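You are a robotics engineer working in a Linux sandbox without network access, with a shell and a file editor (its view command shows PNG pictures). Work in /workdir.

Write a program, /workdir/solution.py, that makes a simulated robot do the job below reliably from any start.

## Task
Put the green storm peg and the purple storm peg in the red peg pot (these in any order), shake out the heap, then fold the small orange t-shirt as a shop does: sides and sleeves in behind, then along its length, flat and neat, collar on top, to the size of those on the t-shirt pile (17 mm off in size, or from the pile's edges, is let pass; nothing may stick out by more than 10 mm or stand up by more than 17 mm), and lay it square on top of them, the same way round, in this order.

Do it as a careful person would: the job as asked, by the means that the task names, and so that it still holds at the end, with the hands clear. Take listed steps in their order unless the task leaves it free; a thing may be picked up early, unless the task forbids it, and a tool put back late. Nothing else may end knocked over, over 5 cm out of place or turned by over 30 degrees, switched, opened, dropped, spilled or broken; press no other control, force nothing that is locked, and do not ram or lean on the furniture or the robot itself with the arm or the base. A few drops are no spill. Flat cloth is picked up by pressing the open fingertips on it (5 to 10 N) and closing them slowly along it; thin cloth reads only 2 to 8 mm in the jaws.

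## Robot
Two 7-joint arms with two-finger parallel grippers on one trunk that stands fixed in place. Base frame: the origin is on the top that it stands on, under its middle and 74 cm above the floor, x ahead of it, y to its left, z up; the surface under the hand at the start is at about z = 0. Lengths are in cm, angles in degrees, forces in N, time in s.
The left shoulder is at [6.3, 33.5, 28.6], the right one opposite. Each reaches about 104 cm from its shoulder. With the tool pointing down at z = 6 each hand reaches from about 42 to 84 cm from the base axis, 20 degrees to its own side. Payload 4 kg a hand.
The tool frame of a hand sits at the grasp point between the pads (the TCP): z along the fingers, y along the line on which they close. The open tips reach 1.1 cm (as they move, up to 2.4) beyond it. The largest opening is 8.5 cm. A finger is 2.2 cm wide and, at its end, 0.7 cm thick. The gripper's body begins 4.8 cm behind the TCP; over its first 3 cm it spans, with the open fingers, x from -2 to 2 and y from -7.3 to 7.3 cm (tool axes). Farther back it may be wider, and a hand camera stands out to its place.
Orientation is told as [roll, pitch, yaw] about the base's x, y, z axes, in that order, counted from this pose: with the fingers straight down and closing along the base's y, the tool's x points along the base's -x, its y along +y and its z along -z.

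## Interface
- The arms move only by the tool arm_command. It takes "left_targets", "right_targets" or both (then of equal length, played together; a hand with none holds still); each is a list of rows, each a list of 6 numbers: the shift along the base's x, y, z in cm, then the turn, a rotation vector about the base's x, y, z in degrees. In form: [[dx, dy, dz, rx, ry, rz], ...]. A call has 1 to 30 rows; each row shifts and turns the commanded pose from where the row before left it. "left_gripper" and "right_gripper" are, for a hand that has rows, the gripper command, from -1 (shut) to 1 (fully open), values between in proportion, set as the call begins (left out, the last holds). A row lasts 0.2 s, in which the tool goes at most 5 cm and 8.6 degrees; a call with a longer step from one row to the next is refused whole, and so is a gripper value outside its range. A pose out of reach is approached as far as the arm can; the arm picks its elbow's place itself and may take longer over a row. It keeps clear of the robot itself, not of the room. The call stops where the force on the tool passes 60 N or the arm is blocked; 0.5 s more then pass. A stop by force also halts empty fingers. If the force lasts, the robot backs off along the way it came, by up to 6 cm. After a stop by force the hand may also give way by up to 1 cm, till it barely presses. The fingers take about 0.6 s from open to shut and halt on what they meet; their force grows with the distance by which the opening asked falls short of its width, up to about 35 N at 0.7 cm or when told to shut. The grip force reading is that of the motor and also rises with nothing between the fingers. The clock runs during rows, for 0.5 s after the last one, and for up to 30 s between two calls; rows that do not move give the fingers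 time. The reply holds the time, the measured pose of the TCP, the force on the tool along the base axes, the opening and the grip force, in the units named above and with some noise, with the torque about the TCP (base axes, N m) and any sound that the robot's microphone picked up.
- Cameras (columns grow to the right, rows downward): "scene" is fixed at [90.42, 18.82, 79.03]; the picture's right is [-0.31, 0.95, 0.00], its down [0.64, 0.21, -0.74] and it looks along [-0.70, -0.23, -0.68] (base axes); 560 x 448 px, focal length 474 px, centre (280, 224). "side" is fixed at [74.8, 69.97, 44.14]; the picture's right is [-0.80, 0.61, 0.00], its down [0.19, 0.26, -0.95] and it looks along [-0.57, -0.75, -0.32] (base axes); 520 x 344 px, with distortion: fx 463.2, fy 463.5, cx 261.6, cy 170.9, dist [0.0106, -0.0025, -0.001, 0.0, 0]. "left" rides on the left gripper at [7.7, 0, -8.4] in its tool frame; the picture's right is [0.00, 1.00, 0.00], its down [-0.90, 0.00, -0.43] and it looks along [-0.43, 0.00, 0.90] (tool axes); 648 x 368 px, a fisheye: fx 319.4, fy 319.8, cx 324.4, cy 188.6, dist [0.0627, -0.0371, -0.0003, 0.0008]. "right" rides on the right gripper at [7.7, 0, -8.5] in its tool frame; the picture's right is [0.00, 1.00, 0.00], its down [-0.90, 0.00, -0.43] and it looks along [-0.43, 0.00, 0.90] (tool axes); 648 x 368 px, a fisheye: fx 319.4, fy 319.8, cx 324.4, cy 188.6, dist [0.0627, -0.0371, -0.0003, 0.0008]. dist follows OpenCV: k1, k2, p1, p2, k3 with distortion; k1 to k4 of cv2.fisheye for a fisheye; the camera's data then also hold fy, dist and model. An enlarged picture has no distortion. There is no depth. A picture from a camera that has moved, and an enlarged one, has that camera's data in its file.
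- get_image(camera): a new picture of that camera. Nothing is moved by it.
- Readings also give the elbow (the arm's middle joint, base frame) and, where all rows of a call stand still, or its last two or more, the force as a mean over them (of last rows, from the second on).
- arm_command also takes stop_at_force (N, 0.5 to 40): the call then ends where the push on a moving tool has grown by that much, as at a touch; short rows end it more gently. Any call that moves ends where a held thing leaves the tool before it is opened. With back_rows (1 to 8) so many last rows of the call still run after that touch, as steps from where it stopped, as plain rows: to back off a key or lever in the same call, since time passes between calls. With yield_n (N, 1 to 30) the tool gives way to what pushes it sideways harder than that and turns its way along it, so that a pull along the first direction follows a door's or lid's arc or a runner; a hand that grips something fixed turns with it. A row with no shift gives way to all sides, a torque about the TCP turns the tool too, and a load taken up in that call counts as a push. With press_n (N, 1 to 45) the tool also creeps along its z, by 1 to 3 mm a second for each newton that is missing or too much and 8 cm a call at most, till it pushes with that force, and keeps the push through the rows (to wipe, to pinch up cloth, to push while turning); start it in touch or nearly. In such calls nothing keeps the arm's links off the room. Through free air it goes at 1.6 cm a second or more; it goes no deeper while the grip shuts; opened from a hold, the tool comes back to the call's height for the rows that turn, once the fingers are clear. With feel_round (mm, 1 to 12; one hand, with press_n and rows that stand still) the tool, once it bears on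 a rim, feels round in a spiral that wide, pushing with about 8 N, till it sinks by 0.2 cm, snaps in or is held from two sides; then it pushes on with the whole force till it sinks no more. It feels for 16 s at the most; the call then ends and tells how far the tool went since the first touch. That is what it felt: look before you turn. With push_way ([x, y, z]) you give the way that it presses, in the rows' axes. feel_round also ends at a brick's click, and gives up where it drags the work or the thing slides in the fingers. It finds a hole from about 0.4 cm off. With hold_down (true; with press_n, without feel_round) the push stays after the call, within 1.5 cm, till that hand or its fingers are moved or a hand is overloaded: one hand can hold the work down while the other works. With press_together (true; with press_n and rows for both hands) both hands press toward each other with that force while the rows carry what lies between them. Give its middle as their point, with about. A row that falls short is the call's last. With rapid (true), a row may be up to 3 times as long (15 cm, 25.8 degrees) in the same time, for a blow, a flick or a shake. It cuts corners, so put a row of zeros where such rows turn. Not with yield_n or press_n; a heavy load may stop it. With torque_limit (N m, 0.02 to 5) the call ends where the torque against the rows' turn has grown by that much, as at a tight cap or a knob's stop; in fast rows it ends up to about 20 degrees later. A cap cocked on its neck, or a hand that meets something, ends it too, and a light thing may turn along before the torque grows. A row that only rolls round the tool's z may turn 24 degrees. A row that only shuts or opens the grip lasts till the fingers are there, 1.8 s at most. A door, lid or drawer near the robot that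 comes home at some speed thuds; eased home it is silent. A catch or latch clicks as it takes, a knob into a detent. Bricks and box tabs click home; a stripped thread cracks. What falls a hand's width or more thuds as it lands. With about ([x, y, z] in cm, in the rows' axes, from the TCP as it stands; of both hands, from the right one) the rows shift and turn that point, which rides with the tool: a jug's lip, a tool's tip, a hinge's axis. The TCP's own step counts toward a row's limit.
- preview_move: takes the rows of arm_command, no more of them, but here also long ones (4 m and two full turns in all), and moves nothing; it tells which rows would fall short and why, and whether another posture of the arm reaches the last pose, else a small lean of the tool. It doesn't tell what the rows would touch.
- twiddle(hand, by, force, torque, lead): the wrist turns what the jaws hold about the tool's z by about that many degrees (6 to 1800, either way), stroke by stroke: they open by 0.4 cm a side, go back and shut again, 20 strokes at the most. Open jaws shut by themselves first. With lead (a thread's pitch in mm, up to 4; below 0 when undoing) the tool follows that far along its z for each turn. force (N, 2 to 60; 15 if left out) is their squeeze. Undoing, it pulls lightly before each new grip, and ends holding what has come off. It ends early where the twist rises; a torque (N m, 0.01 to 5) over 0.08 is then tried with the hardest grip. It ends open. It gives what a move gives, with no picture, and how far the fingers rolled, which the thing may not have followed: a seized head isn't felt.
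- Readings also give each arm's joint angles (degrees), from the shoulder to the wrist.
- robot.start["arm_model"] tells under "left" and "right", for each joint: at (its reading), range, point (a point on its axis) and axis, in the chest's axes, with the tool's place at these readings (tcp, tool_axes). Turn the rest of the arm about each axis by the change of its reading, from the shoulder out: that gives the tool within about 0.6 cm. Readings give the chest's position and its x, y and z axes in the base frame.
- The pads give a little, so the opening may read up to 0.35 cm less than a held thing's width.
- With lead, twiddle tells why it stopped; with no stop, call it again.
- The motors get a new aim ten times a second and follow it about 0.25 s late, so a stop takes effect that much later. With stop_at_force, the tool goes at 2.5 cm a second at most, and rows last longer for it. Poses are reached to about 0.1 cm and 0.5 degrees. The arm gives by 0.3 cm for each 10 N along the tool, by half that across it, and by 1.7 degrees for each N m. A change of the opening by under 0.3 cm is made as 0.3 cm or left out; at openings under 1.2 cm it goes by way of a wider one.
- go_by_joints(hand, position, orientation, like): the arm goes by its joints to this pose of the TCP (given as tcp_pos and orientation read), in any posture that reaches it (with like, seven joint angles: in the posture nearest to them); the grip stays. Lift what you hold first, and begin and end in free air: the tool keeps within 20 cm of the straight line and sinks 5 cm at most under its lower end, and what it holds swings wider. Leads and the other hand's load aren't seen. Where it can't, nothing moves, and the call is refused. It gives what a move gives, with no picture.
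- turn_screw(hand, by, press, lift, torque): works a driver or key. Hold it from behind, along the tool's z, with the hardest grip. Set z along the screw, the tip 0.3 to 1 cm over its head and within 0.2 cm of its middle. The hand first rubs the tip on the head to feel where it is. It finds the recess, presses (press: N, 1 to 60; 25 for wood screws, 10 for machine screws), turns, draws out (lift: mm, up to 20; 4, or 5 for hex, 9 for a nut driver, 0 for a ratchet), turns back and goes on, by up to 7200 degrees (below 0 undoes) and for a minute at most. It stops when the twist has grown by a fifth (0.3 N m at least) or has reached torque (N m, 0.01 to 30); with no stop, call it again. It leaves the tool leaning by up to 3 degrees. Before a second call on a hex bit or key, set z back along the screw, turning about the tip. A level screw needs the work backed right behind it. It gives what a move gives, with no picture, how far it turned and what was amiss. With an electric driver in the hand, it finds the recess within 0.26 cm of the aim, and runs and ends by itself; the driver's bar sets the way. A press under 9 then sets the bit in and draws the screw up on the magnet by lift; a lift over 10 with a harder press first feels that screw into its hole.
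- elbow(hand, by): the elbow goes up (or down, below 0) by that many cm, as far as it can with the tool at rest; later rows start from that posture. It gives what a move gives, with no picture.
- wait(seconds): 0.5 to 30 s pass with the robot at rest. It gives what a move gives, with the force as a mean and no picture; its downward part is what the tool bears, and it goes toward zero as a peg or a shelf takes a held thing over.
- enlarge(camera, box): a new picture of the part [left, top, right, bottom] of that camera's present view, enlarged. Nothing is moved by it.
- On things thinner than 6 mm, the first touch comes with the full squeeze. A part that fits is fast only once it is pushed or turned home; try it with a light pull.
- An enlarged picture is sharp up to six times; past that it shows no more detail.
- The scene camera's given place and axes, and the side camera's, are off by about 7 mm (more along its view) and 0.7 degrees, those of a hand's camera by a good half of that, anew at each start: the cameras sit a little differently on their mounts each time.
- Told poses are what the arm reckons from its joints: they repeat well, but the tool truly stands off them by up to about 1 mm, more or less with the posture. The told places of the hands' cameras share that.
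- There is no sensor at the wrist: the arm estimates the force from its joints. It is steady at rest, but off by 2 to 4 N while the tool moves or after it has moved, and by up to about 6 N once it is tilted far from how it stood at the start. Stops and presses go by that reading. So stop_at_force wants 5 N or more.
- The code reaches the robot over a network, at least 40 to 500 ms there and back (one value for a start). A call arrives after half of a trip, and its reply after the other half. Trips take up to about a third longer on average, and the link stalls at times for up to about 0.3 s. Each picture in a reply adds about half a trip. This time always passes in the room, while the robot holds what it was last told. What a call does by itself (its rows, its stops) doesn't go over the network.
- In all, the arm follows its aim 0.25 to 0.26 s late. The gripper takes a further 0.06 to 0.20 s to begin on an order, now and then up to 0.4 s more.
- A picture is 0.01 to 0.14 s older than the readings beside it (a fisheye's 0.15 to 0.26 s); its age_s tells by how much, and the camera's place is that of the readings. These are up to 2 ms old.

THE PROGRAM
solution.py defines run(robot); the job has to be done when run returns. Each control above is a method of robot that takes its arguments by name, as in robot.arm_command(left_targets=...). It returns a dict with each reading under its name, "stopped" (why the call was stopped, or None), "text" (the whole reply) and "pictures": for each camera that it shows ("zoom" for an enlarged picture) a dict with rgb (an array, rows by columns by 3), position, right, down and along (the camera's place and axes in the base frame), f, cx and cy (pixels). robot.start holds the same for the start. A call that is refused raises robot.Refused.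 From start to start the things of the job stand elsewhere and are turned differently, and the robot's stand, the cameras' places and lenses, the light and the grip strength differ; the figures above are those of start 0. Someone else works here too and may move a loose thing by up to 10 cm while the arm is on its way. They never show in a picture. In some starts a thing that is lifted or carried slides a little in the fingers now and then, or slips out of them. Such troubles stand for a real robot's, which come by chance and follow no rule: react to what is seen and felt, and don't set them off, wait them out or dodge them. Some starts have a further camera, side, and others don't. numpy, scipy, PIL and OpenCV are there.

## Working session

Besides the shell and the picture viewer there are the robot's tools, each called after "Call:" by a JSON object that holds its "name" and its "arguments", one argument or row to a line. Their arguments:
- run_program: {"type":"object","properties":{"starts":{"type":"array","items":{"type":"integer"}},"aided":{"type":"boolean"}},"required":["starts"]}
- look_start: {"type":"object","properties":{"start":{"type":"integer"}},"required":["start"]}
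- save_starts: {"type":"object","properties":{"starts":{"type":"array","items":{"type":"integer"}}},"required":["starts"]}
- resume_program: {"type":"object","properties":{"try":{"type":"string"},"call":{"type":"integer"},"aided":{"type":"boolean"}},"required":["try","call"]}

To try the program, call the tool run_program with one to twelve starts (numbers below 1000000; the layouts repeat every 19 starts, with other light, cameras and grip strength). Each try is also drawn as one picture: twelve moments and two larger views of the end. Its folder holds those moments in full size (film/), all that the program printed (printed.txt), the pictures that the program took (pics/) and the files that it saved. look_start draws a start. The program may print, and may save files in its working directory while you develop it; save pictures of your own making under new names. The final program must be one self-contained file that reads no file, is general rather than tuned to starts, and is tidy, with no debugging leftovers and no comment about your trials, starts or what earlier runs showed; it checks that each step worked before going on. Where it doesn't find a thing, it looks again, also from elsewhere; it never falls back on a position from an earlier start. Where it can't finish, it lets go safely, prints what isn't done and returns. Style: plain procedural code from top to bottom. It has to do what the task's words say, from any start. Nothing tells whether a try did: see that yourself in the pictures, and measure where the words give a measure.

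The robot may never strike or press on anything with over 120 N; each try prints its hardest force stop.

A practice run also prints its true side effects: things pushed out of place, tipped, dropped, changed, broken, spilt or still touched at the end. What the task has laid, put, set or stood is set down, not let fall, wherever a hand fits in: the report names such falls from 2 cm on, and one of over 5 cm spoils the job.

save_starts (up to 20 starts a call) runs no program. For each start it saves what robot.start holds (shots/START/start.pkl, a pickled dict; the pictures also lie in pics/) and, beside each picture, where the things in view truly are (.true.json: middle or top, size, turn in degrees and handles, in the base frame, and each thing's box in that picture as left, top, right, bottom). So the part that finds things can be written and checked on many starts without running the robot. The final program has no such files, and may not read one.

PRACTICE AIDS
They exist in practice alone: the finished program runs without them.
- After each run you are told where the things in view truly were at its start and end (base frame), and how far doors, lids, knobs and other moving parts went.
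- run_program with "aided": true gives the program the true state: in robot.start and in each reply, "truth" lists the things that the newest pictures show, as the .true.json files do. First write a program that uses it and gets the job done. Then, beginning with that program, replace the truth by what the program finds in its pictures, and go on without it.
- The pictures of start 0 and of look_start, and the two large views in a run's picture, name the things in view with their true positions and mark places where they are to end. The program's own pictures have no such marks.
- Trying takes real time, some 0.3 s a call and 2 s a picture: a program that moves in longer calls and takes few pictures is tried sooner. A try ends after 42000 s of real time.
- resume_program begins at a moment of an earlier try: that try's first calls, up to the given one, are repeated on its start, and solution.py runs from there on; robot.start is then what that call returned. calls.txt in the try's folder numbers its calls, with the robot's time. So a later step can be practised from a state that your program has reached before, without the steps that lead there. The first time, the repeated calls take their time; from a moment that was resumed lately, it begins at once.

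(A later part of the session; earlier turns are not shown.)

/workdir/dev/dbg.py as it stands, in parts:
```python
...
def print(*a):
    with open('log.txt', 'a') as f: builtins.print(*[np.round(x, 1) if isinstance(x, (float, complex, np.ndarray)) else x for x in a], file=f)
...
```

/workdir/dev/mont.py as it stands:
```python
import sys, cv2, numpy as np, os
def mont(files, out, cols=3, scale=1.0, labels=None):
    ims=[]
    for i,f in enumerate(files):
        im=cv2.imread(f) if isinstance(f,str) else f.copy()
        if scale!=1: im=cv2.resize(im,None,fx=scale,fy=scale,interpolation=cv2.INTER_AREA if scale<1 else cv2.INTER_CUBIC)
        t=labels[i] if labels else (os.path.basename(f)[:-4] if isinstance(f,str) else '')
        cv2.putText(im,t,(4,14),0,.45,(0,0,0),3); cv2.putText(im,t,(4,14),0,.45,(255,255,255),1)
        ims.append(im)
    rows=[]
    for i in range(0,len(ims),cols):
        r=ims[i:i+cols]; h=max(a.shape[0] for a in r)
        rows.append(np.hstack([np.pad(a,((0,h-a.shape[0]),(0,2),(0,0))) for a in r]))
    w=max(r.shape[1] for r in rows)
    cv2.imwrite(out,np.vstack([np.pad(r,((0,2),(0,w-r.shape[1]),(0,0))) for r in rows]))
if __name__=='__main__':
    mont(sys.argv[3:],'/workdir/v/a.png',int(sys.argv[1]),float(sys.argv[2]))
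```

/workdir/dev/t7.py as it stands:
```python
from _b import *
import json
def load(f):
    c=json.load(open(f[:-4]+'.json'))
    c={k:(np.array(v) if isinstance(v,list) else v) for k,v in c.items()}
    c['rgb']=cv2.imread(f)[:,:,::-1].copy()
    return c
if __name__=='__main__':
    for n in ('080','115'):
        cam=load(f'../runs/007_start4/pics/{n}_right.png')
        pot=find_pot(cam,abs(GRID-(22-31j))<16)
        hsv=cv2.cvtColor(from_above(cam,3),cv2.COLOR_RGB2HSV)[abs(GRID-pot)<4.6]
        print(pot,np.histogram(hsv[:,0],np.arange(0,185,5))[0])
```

View /workdir/v/a.png

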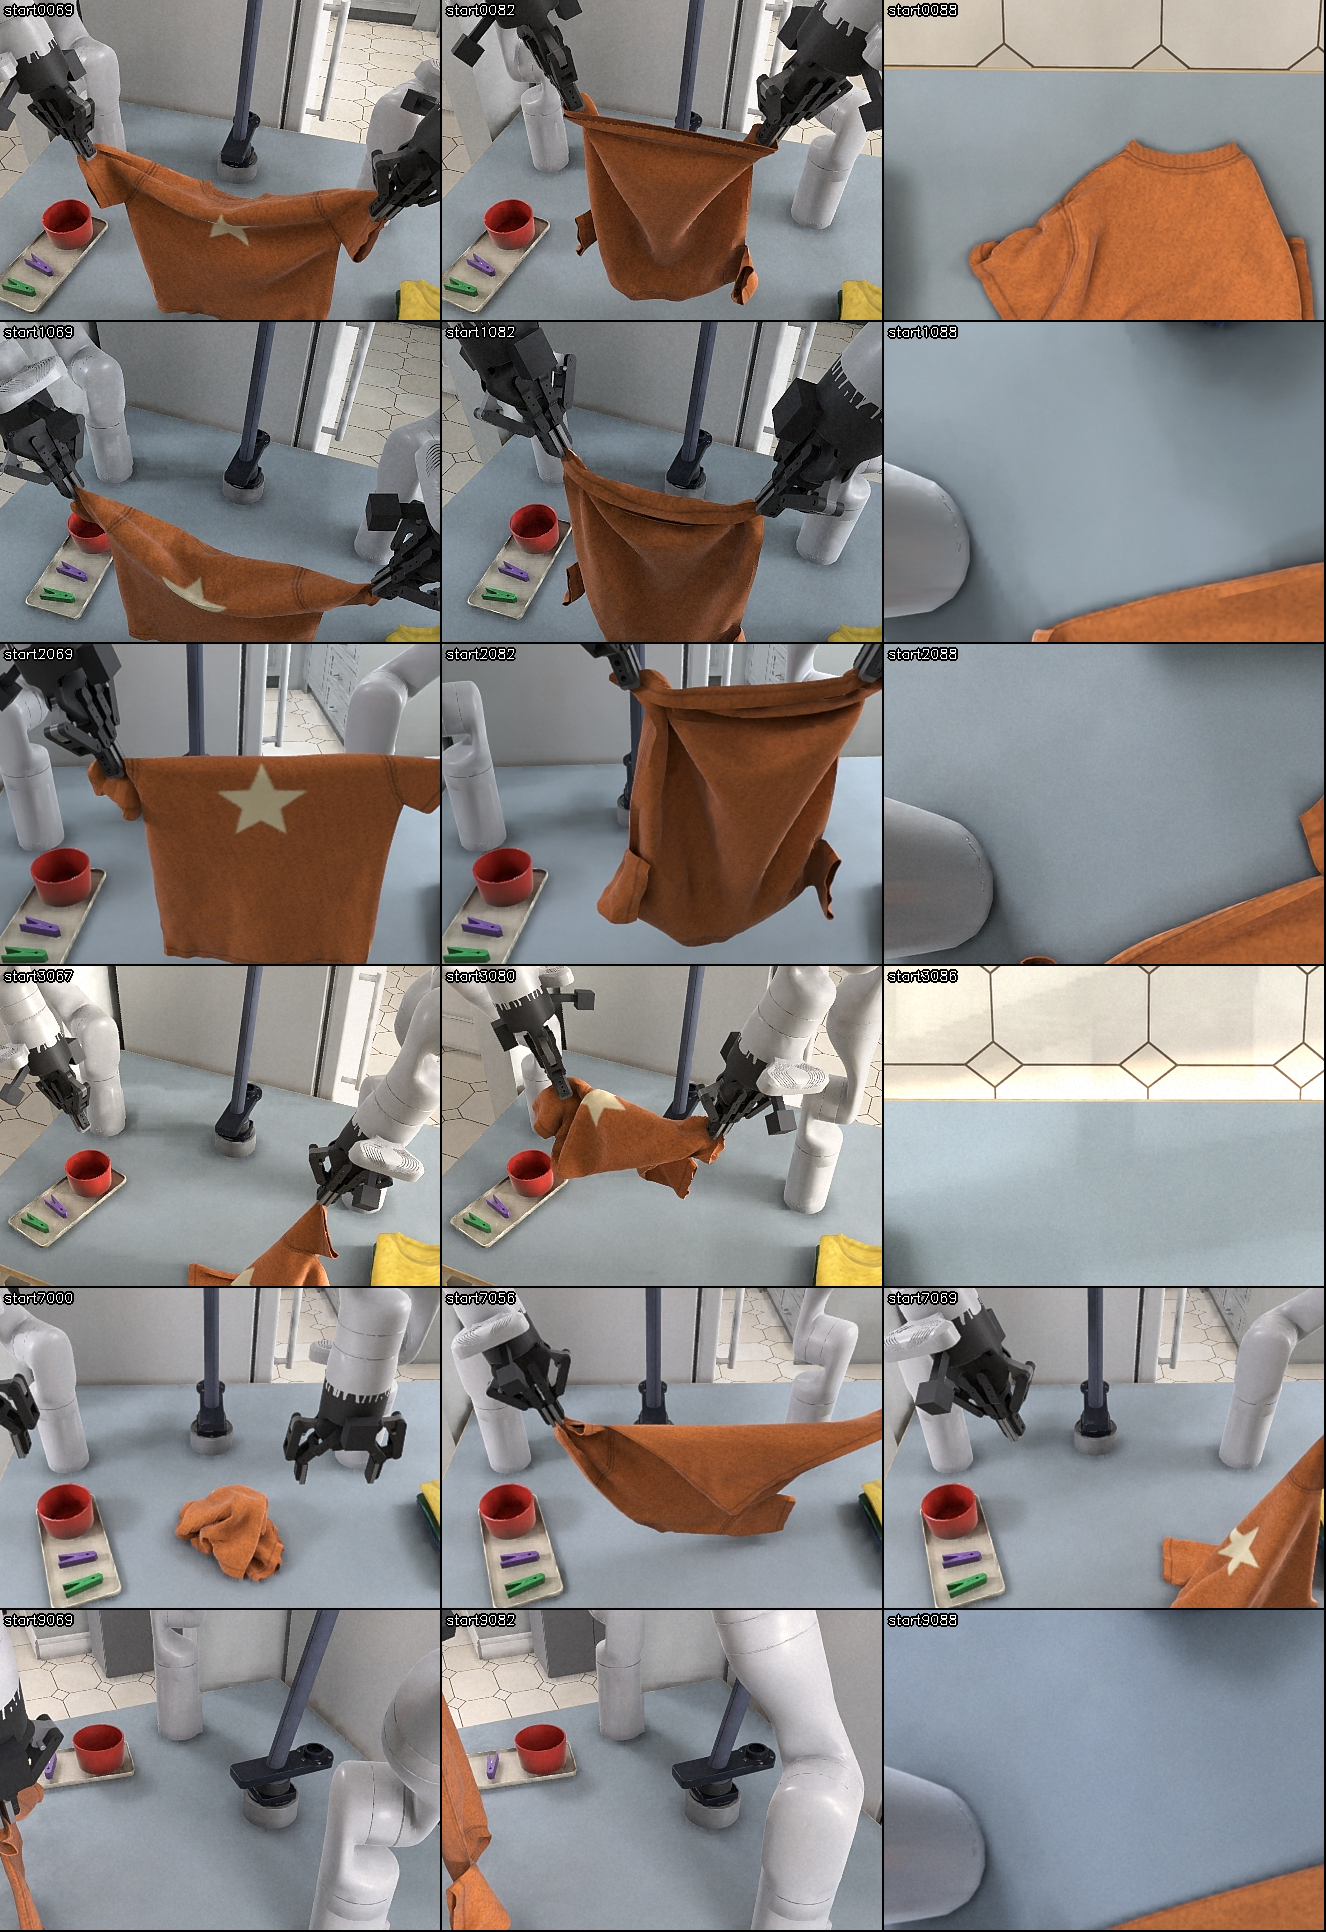

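```bash
cd /workdir/dev; ls ../shots | tr '\n' ' '; python3 - <<'E'
import glob,json,numpy as np
for d in sorted(glob.glob('../shots/*'),key=lambda s:int(s.split('/')[-1])):
    f=glob.glob(d+'/pics/*scene*.true.json')
    if not f: continue
    T=json.load(open(f[0]))
    T=T if isinstance(T,list) else T.get('things',T)
    t=[t for t in T if 'orange' in t['name']]
    if not t: print(d,'none'); continue
    t=t[0]; c=np.array(t['own_corners']); c=c[:,0]+1j*c[:,1]; n=t['neck'][0]+1j*t['neck'][1]
    h=(c[3]-n)/abs(c[3]-n)
    print(d[9:], np.round((c-n)/h,0), t['top_z'], np.round(n))
E
```

```text
0 1 10 11 12 13 14 15 16 17 18 2 3 4 5 6 7 8 9 0 [14.+7.j 10.+4.j -0.+9.j 18.+0.j] 9.8 (34-12j)
1 [14.+7.j 10.+4.j -0.+9.j 18.+0.j] 9.8 (34-12j)
2 [14.+7.j 10.+4.j -0.+9.j 18.-0.j] 9.8 (32+12j)
3 [14.+7.j 10.+4.j -0.+9.j 18.-0.j] 9.8 (32+12j)
4 [14.+7.j 10.+4.j -0.+9.j 18.-0.j] 9.8 (32+2j)
5 [14.+7.j 10.+4.j -0.+9.j 18.-0.j] 9.8 (37+7j)
6 [14.+7.j 10.+4.j -0.+9.j 18.-0.j] 9.8 (32+7j)
7 [14.+7.j 10.+4.j -0.+9.j 18.-0.j] 9.8 (32+12j)
8 [14.+7.j 10.+4.j -0.+9.j 18.-0.j] 9.8 (32+12j)
9 [14.+7.j 10.+4.j -0.+9.j 18.-0.j] 9.8 (32+12j)
10 [14.+7.j 10.+4.j -0.+9.j 18.+0.j] 9.8 (29-17j)
11 [14.+7.j 10.+4.j -0.+9.j 18.-0.j] 9.8 (37+7j)
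12 [14.+7.j 10.+4.j -0.+9.j 18.-0.j] 9.8 (37+2j)
13 [14.+7.j 10.+4.j -0.+9.j 18.-0.j] 9.8 (29-7j)
14 [14.+7.j 10.+4.j -0.+9.j 18.-0.j] 9.8 (32+2j)
15 [14.+7.j 10.+4.j -0.+9.j 18.-0.j] 9.8 (34-7j)
16 [14.+7.j 10.+4.j -0.+9.j 18.-0.j] 9.8 (29-7j)
17 [14.+7.j 10.+4.j -0.+9.j 18.-0.j] 9.8 (29-7j)
18 [14.+7.j 10.+4.j -0.+9.j 18.-0.j] 9.8 (37+2j)
```

```bash
cd /workdir/dev; python3 - <<'E'
import re,glob,ast,numpy as np
for f in sorted(glob.glob('../runs/009*/log.txt')):
    print('##',f.split('/')[2]); c=None
    for l in open(f):
        m=re.search(r'own (\[\[.*?\]\])',l)
        if m: c=np.array(ast.literal_eval(m[1]))
        if 'take_tip/pinch/grip' in l and c is not None:
            m=re.search(r' ([LR])\[([-\d.]+),([-\d.]+)',l); p=np.array([float(m[2]),float(m[3])])
            d=np.linalg.norm(c[:,:2]-p,axis=1)
            print('  ',l.split()[0],m[1],p,'->',['h0','h1','Y','X'][d.argmin()],np.round(d.min(),1),' '.join(f'{n}({q[0]:.0f},{q[1]:.0f})' for n,q in zip(['h0','h1','Y','X'],c)))
        if l.startswith(('span','neck')): print(l.strip())
E
python3 vw.py 6 0.8 '009_start34:shake_out/picture' '009_start6:shake_out/picture:0-95' '009_start94:shake_out/picture:0-90' '009_start38:shake_out/picture:0-100' '009_start70:shake_out/picture:0-90' '009_start104:shake_out/picture:0-90'
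```

```text
## 009_start104
   65 R [22.6 -4.7] -> X 2.1 h0(30,-4) h1(29,2) Y(39,7) X(22,-3)
   71 L [40.  13.5] -> h1 0.9 h0(37,-5) h1(41,14) Y(36,10) X(37,-16)
   78 R [36.2 -1.9] -> X 7.4 h0(42,20) h1(36,30) Y(24,15) X(43,-0)
   84 L [37.3 20.7] -> h1 1.0 h0(39,0) h1(38,22) Y(34,8) X(39,-16)
span 46.7 35.4
neck (14.5+15.7j) 179.8 18.8
   101 R [ 19.8 -18.7] -> X 6.2 h0(39,10) h1(16,27) Y(29,12) X(26,-18)
   110 R [16.7 27. ] -> h1 0.4 h0(39,10) h1(16,27) Y(29,12) X(26,-17)
   116 L [38.3 23.4] -> X 8.1 h0(25,2) h1(36,-14) Y(46,5) X(33,18)
   123 R [40.7 -2. ] -> h1 8.8 h0(30,6) h1(32,-1) Y(43,14) X(32,29)
   129 L [34.7 14.4] -> X 0.8 h0(36,-9) h1(32,-18) Y(41,-9) X(34,15)
span 43.5 28.9
neck (36.7+15.5j) 26.1 7.3
## 009_start34
   65 R [43.9  9.4] -> X 2.0 h0(36,8) h1(37,3) Y(27,-2) X(44,7)
   71 L [43.8 21.1] -> Y 1.9 h0(43,2) h1(50,17) Y(42,21) X(41,-11)
   78 R [42.1  1.4] -> X 2.2 h0(48,17) h1(44,37) Y(40,36) X(40,2)
   84 L [47.6 19.8] -> h1 3.0 h0(40,2) h1(50,18) Y(43,20) X(41,-9)
span 41.5 30.3
neck (43+1.9j) -28.0 12.9
## 009_start38
   80 R [43.6  4.7] -> X 2.4 h0(36,4) h1(37,-2) Y(27,-7) X(44,2)
   86 L [43.7 14.3] -> Y 1.6 h0(43,-6) h1(50,13) Y(42,15) X(42,-18)
   93 R [35.4 -4.7] -> X 3.2 h0(49,10) h1(44,31) Y(39,28) X(38,-4)
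   99 L [42.1 15.4] -> Y 2.8 h0(43,-6) h1(47,15) Y(40,14) X(44,-16)
span 44.6 32.0
neck (36.5-3.2j) -33.6 16.4
   116 R [ 21.7 -13.7] -> X 1.9 h0(40,6) h1(28,33) Y(43,22) X(22,-12)
   122 L [33.6 16.4] -> h1 1.4 h0(34,8) h1(34,18) Y(45,15) X(40,-15)
   129 R [ 42.2 -12. ] -> X 1.7 h0(45,18) h1(42,28) Y(29,4) X(44,-13)
   135 L [43.8 19. ] -> h1 6.2 h0(40,1) h1(49,15) Y(34,15) X(43,-16)
span 44.2 35.7
neck (36.7-2.1j) -37.7 20.7
   152 R [ 22.5 -13.9] -> X 3.6 h0(43,9) h1(28,32) Y(38,23) X(26,-15)
   158 L [37.2 19.3] -> h1 1.4 h0(45,3) h1(38,20) Y(41,11) X(44,-16)
   165 R [ 46.2 -10.9] -> X 1.2 h0(42,22) h1(42,28) Y(35,10) X(46,-12)
   171 L [47.6 23.3] -> h1 2.2 h0(42,-1) h1(50,23) Y(39,15) X(40,-15)
span 51.7 40.3
neck (37.7-3.4j) -41.6 10.7
## 009_start6
   73 R [ 22.6 -10. ] -> X 2.4 h0(30,-9) h1(29,-3) Y(39,2) X(22,-8)
   79 L [32.7  9.1] -> Y 4.0 h0(36,-9) h1(45,5) Y(37,9) X(35,-23)
   86 R [32.8 -7.3] -> X 1.1 h0(38,8) h1(39,28) Y(35,23) X(32,-8)
   92 L [34.  14.9] -> Y 3.7 h0(35,-6) h1(43,12) Y(33,11) X(35,-20)
span 40.7 35.6
neck (37.3+8.7j) -3.7 21.3
   109 R [ 18.9 -18.8] -> X 0.5 h0(37,2) h1(27,24) Y(34,23) X(19,-19)
   115 L [41.5 15.7] -> h1 1.2 h0(40,-8) h1(42,17) Y(35,13) X(36,-20)
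   122 R [37.2 -9.5] -> X 7.5 h0(36,16) h1(36,24) Y(26,1) X(42,-3)
   128 L [37.5 13.9] -> h1 2.8 h0(41,2) h1(40,12) Y(27,-2) X(41,-20)
span 41.5 34.6
neck (14.3+9.4j) 178.8 19.2
   146 R [ 19.8 -21.9] -> X 8.0 h0(39,8) h1(19,23) Y(32,8) X(28,-20)
   152 L [34.6 15.4] -> h1 0.2 h0(40,-6) h1(35,16) Y(32,-1) X(42,-23)
   159 R [ 34.  -13.6] -> X 8.7 h0(34,12) h1(36,24) Y(28,9) X(43,-12)
   165 L [34.  13.8] -> h1 1.3 h0(40,4) h1(35,14) Y(30,-2) X(43,-22)
span 48.0 34.5
neck (27.3+19.8j) 45.4 23.6
## 009_start70
   65 R [38.7  9.6] -> X 2.3 h0(31,8) h1(32,3) Y(22,-2) X(39,7)
   71 L [38.6 18.9] -> Y 2.1 h0(35,-0) h1(45,17) Y(36,19) X(38,-13)
   78 R [34.  -0.2] -> X 0.9 h0(40,19) h1(39,36) Y(34,34) X(33,0)
   84 L [40.8 19. ] -> Y 2.3 h0(34,-2) h1(44,15) Y(39,17) X(37,-12)
span 40.8 31.4
neck (30.9-6.1j) -48.0 14.1
   101 R [ 19.7 -11.6] -> X 1.6 h0(39,11) h1(22,34) Y(41,26) X(21,-11)
   107 L [29.6 25.1] -> h1 1.3 h0(32,18) h1(30,26) Y(39,20) X(38,-11)
   114 R [40.2 -2.3] -> X 1.5 h0(45,22) h1(37,32) Y(33,10) X(42,-2)
   120 L [34.3 26.9] -> h1 1.1 h0(39,12) h1(35,28) Y(36,13) X(38,-11)
span 47.2 39.1
neck (38+4.5j) -26.2 13.6
## 009_start94
   65 R [ 27.9 -14.8] -> X 2.3 h0(35,-14) h1(34,-8) Y(44,-3) X(27,-13)
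   71 L [43.4  8.8] -> h1 1.2 h0(43,-12) h1(45,9) Y(41,6) X(42,-21)
   78 R [ 46.1 -11.1] -> X 0.4 h0(40,16) h1(42,24) Y(32,8) X(46,-11)
   84 L [43.3 18.3] -> h1 3.6 h0(41,-5) h1(46,16) Y(39,11) X(41,-19)
span 42.6 39.0
neck (37.7-4.6j) -34.7 18.9
   101 R [ 25.5 -19.1] -> X 0.8 h0(45,6) h1(26,27) Y(45,19) X(26,-20)
   107 L [39.5 17.7] -> h1 1.6 h0(47,-4) h1(40,19) Y(41,12) X(41,-19)
   114 R [ 43.5 -15.1] -> X 1.2 h0(40,8) h1(42,24) Y(34,0) X(43,-16)
   120 L [42.4 14.9] -> h1 1.3 h0(40,-2) h1(43,16) Y(38,13) X(40,-19)
span 42.0 35.5
neck (35.4+22.4j) 46.1 20.2
   137 R [ 22.8 -17.6] -> X 1.0 h0(45,3) h1(27,24) Y(34,26) X(23,-19)
   143 L [41.4 14.2] -> h1 1.0 h0(41,-3) h1(42,15) Y(38,11) X(41,-19)
   150 R [38.  -8.2] -> X 1.2 h0(46,17) h1(41,24) Y(41,13) X(37,-9)
   156 L [34.  13.4] -> Y 1.3 h0(37,-5) h1(41,13) Y(35,13) X(40,-20)
span 42.6 34.6
neck (52.1+2.3j) -6.6 18.5
```

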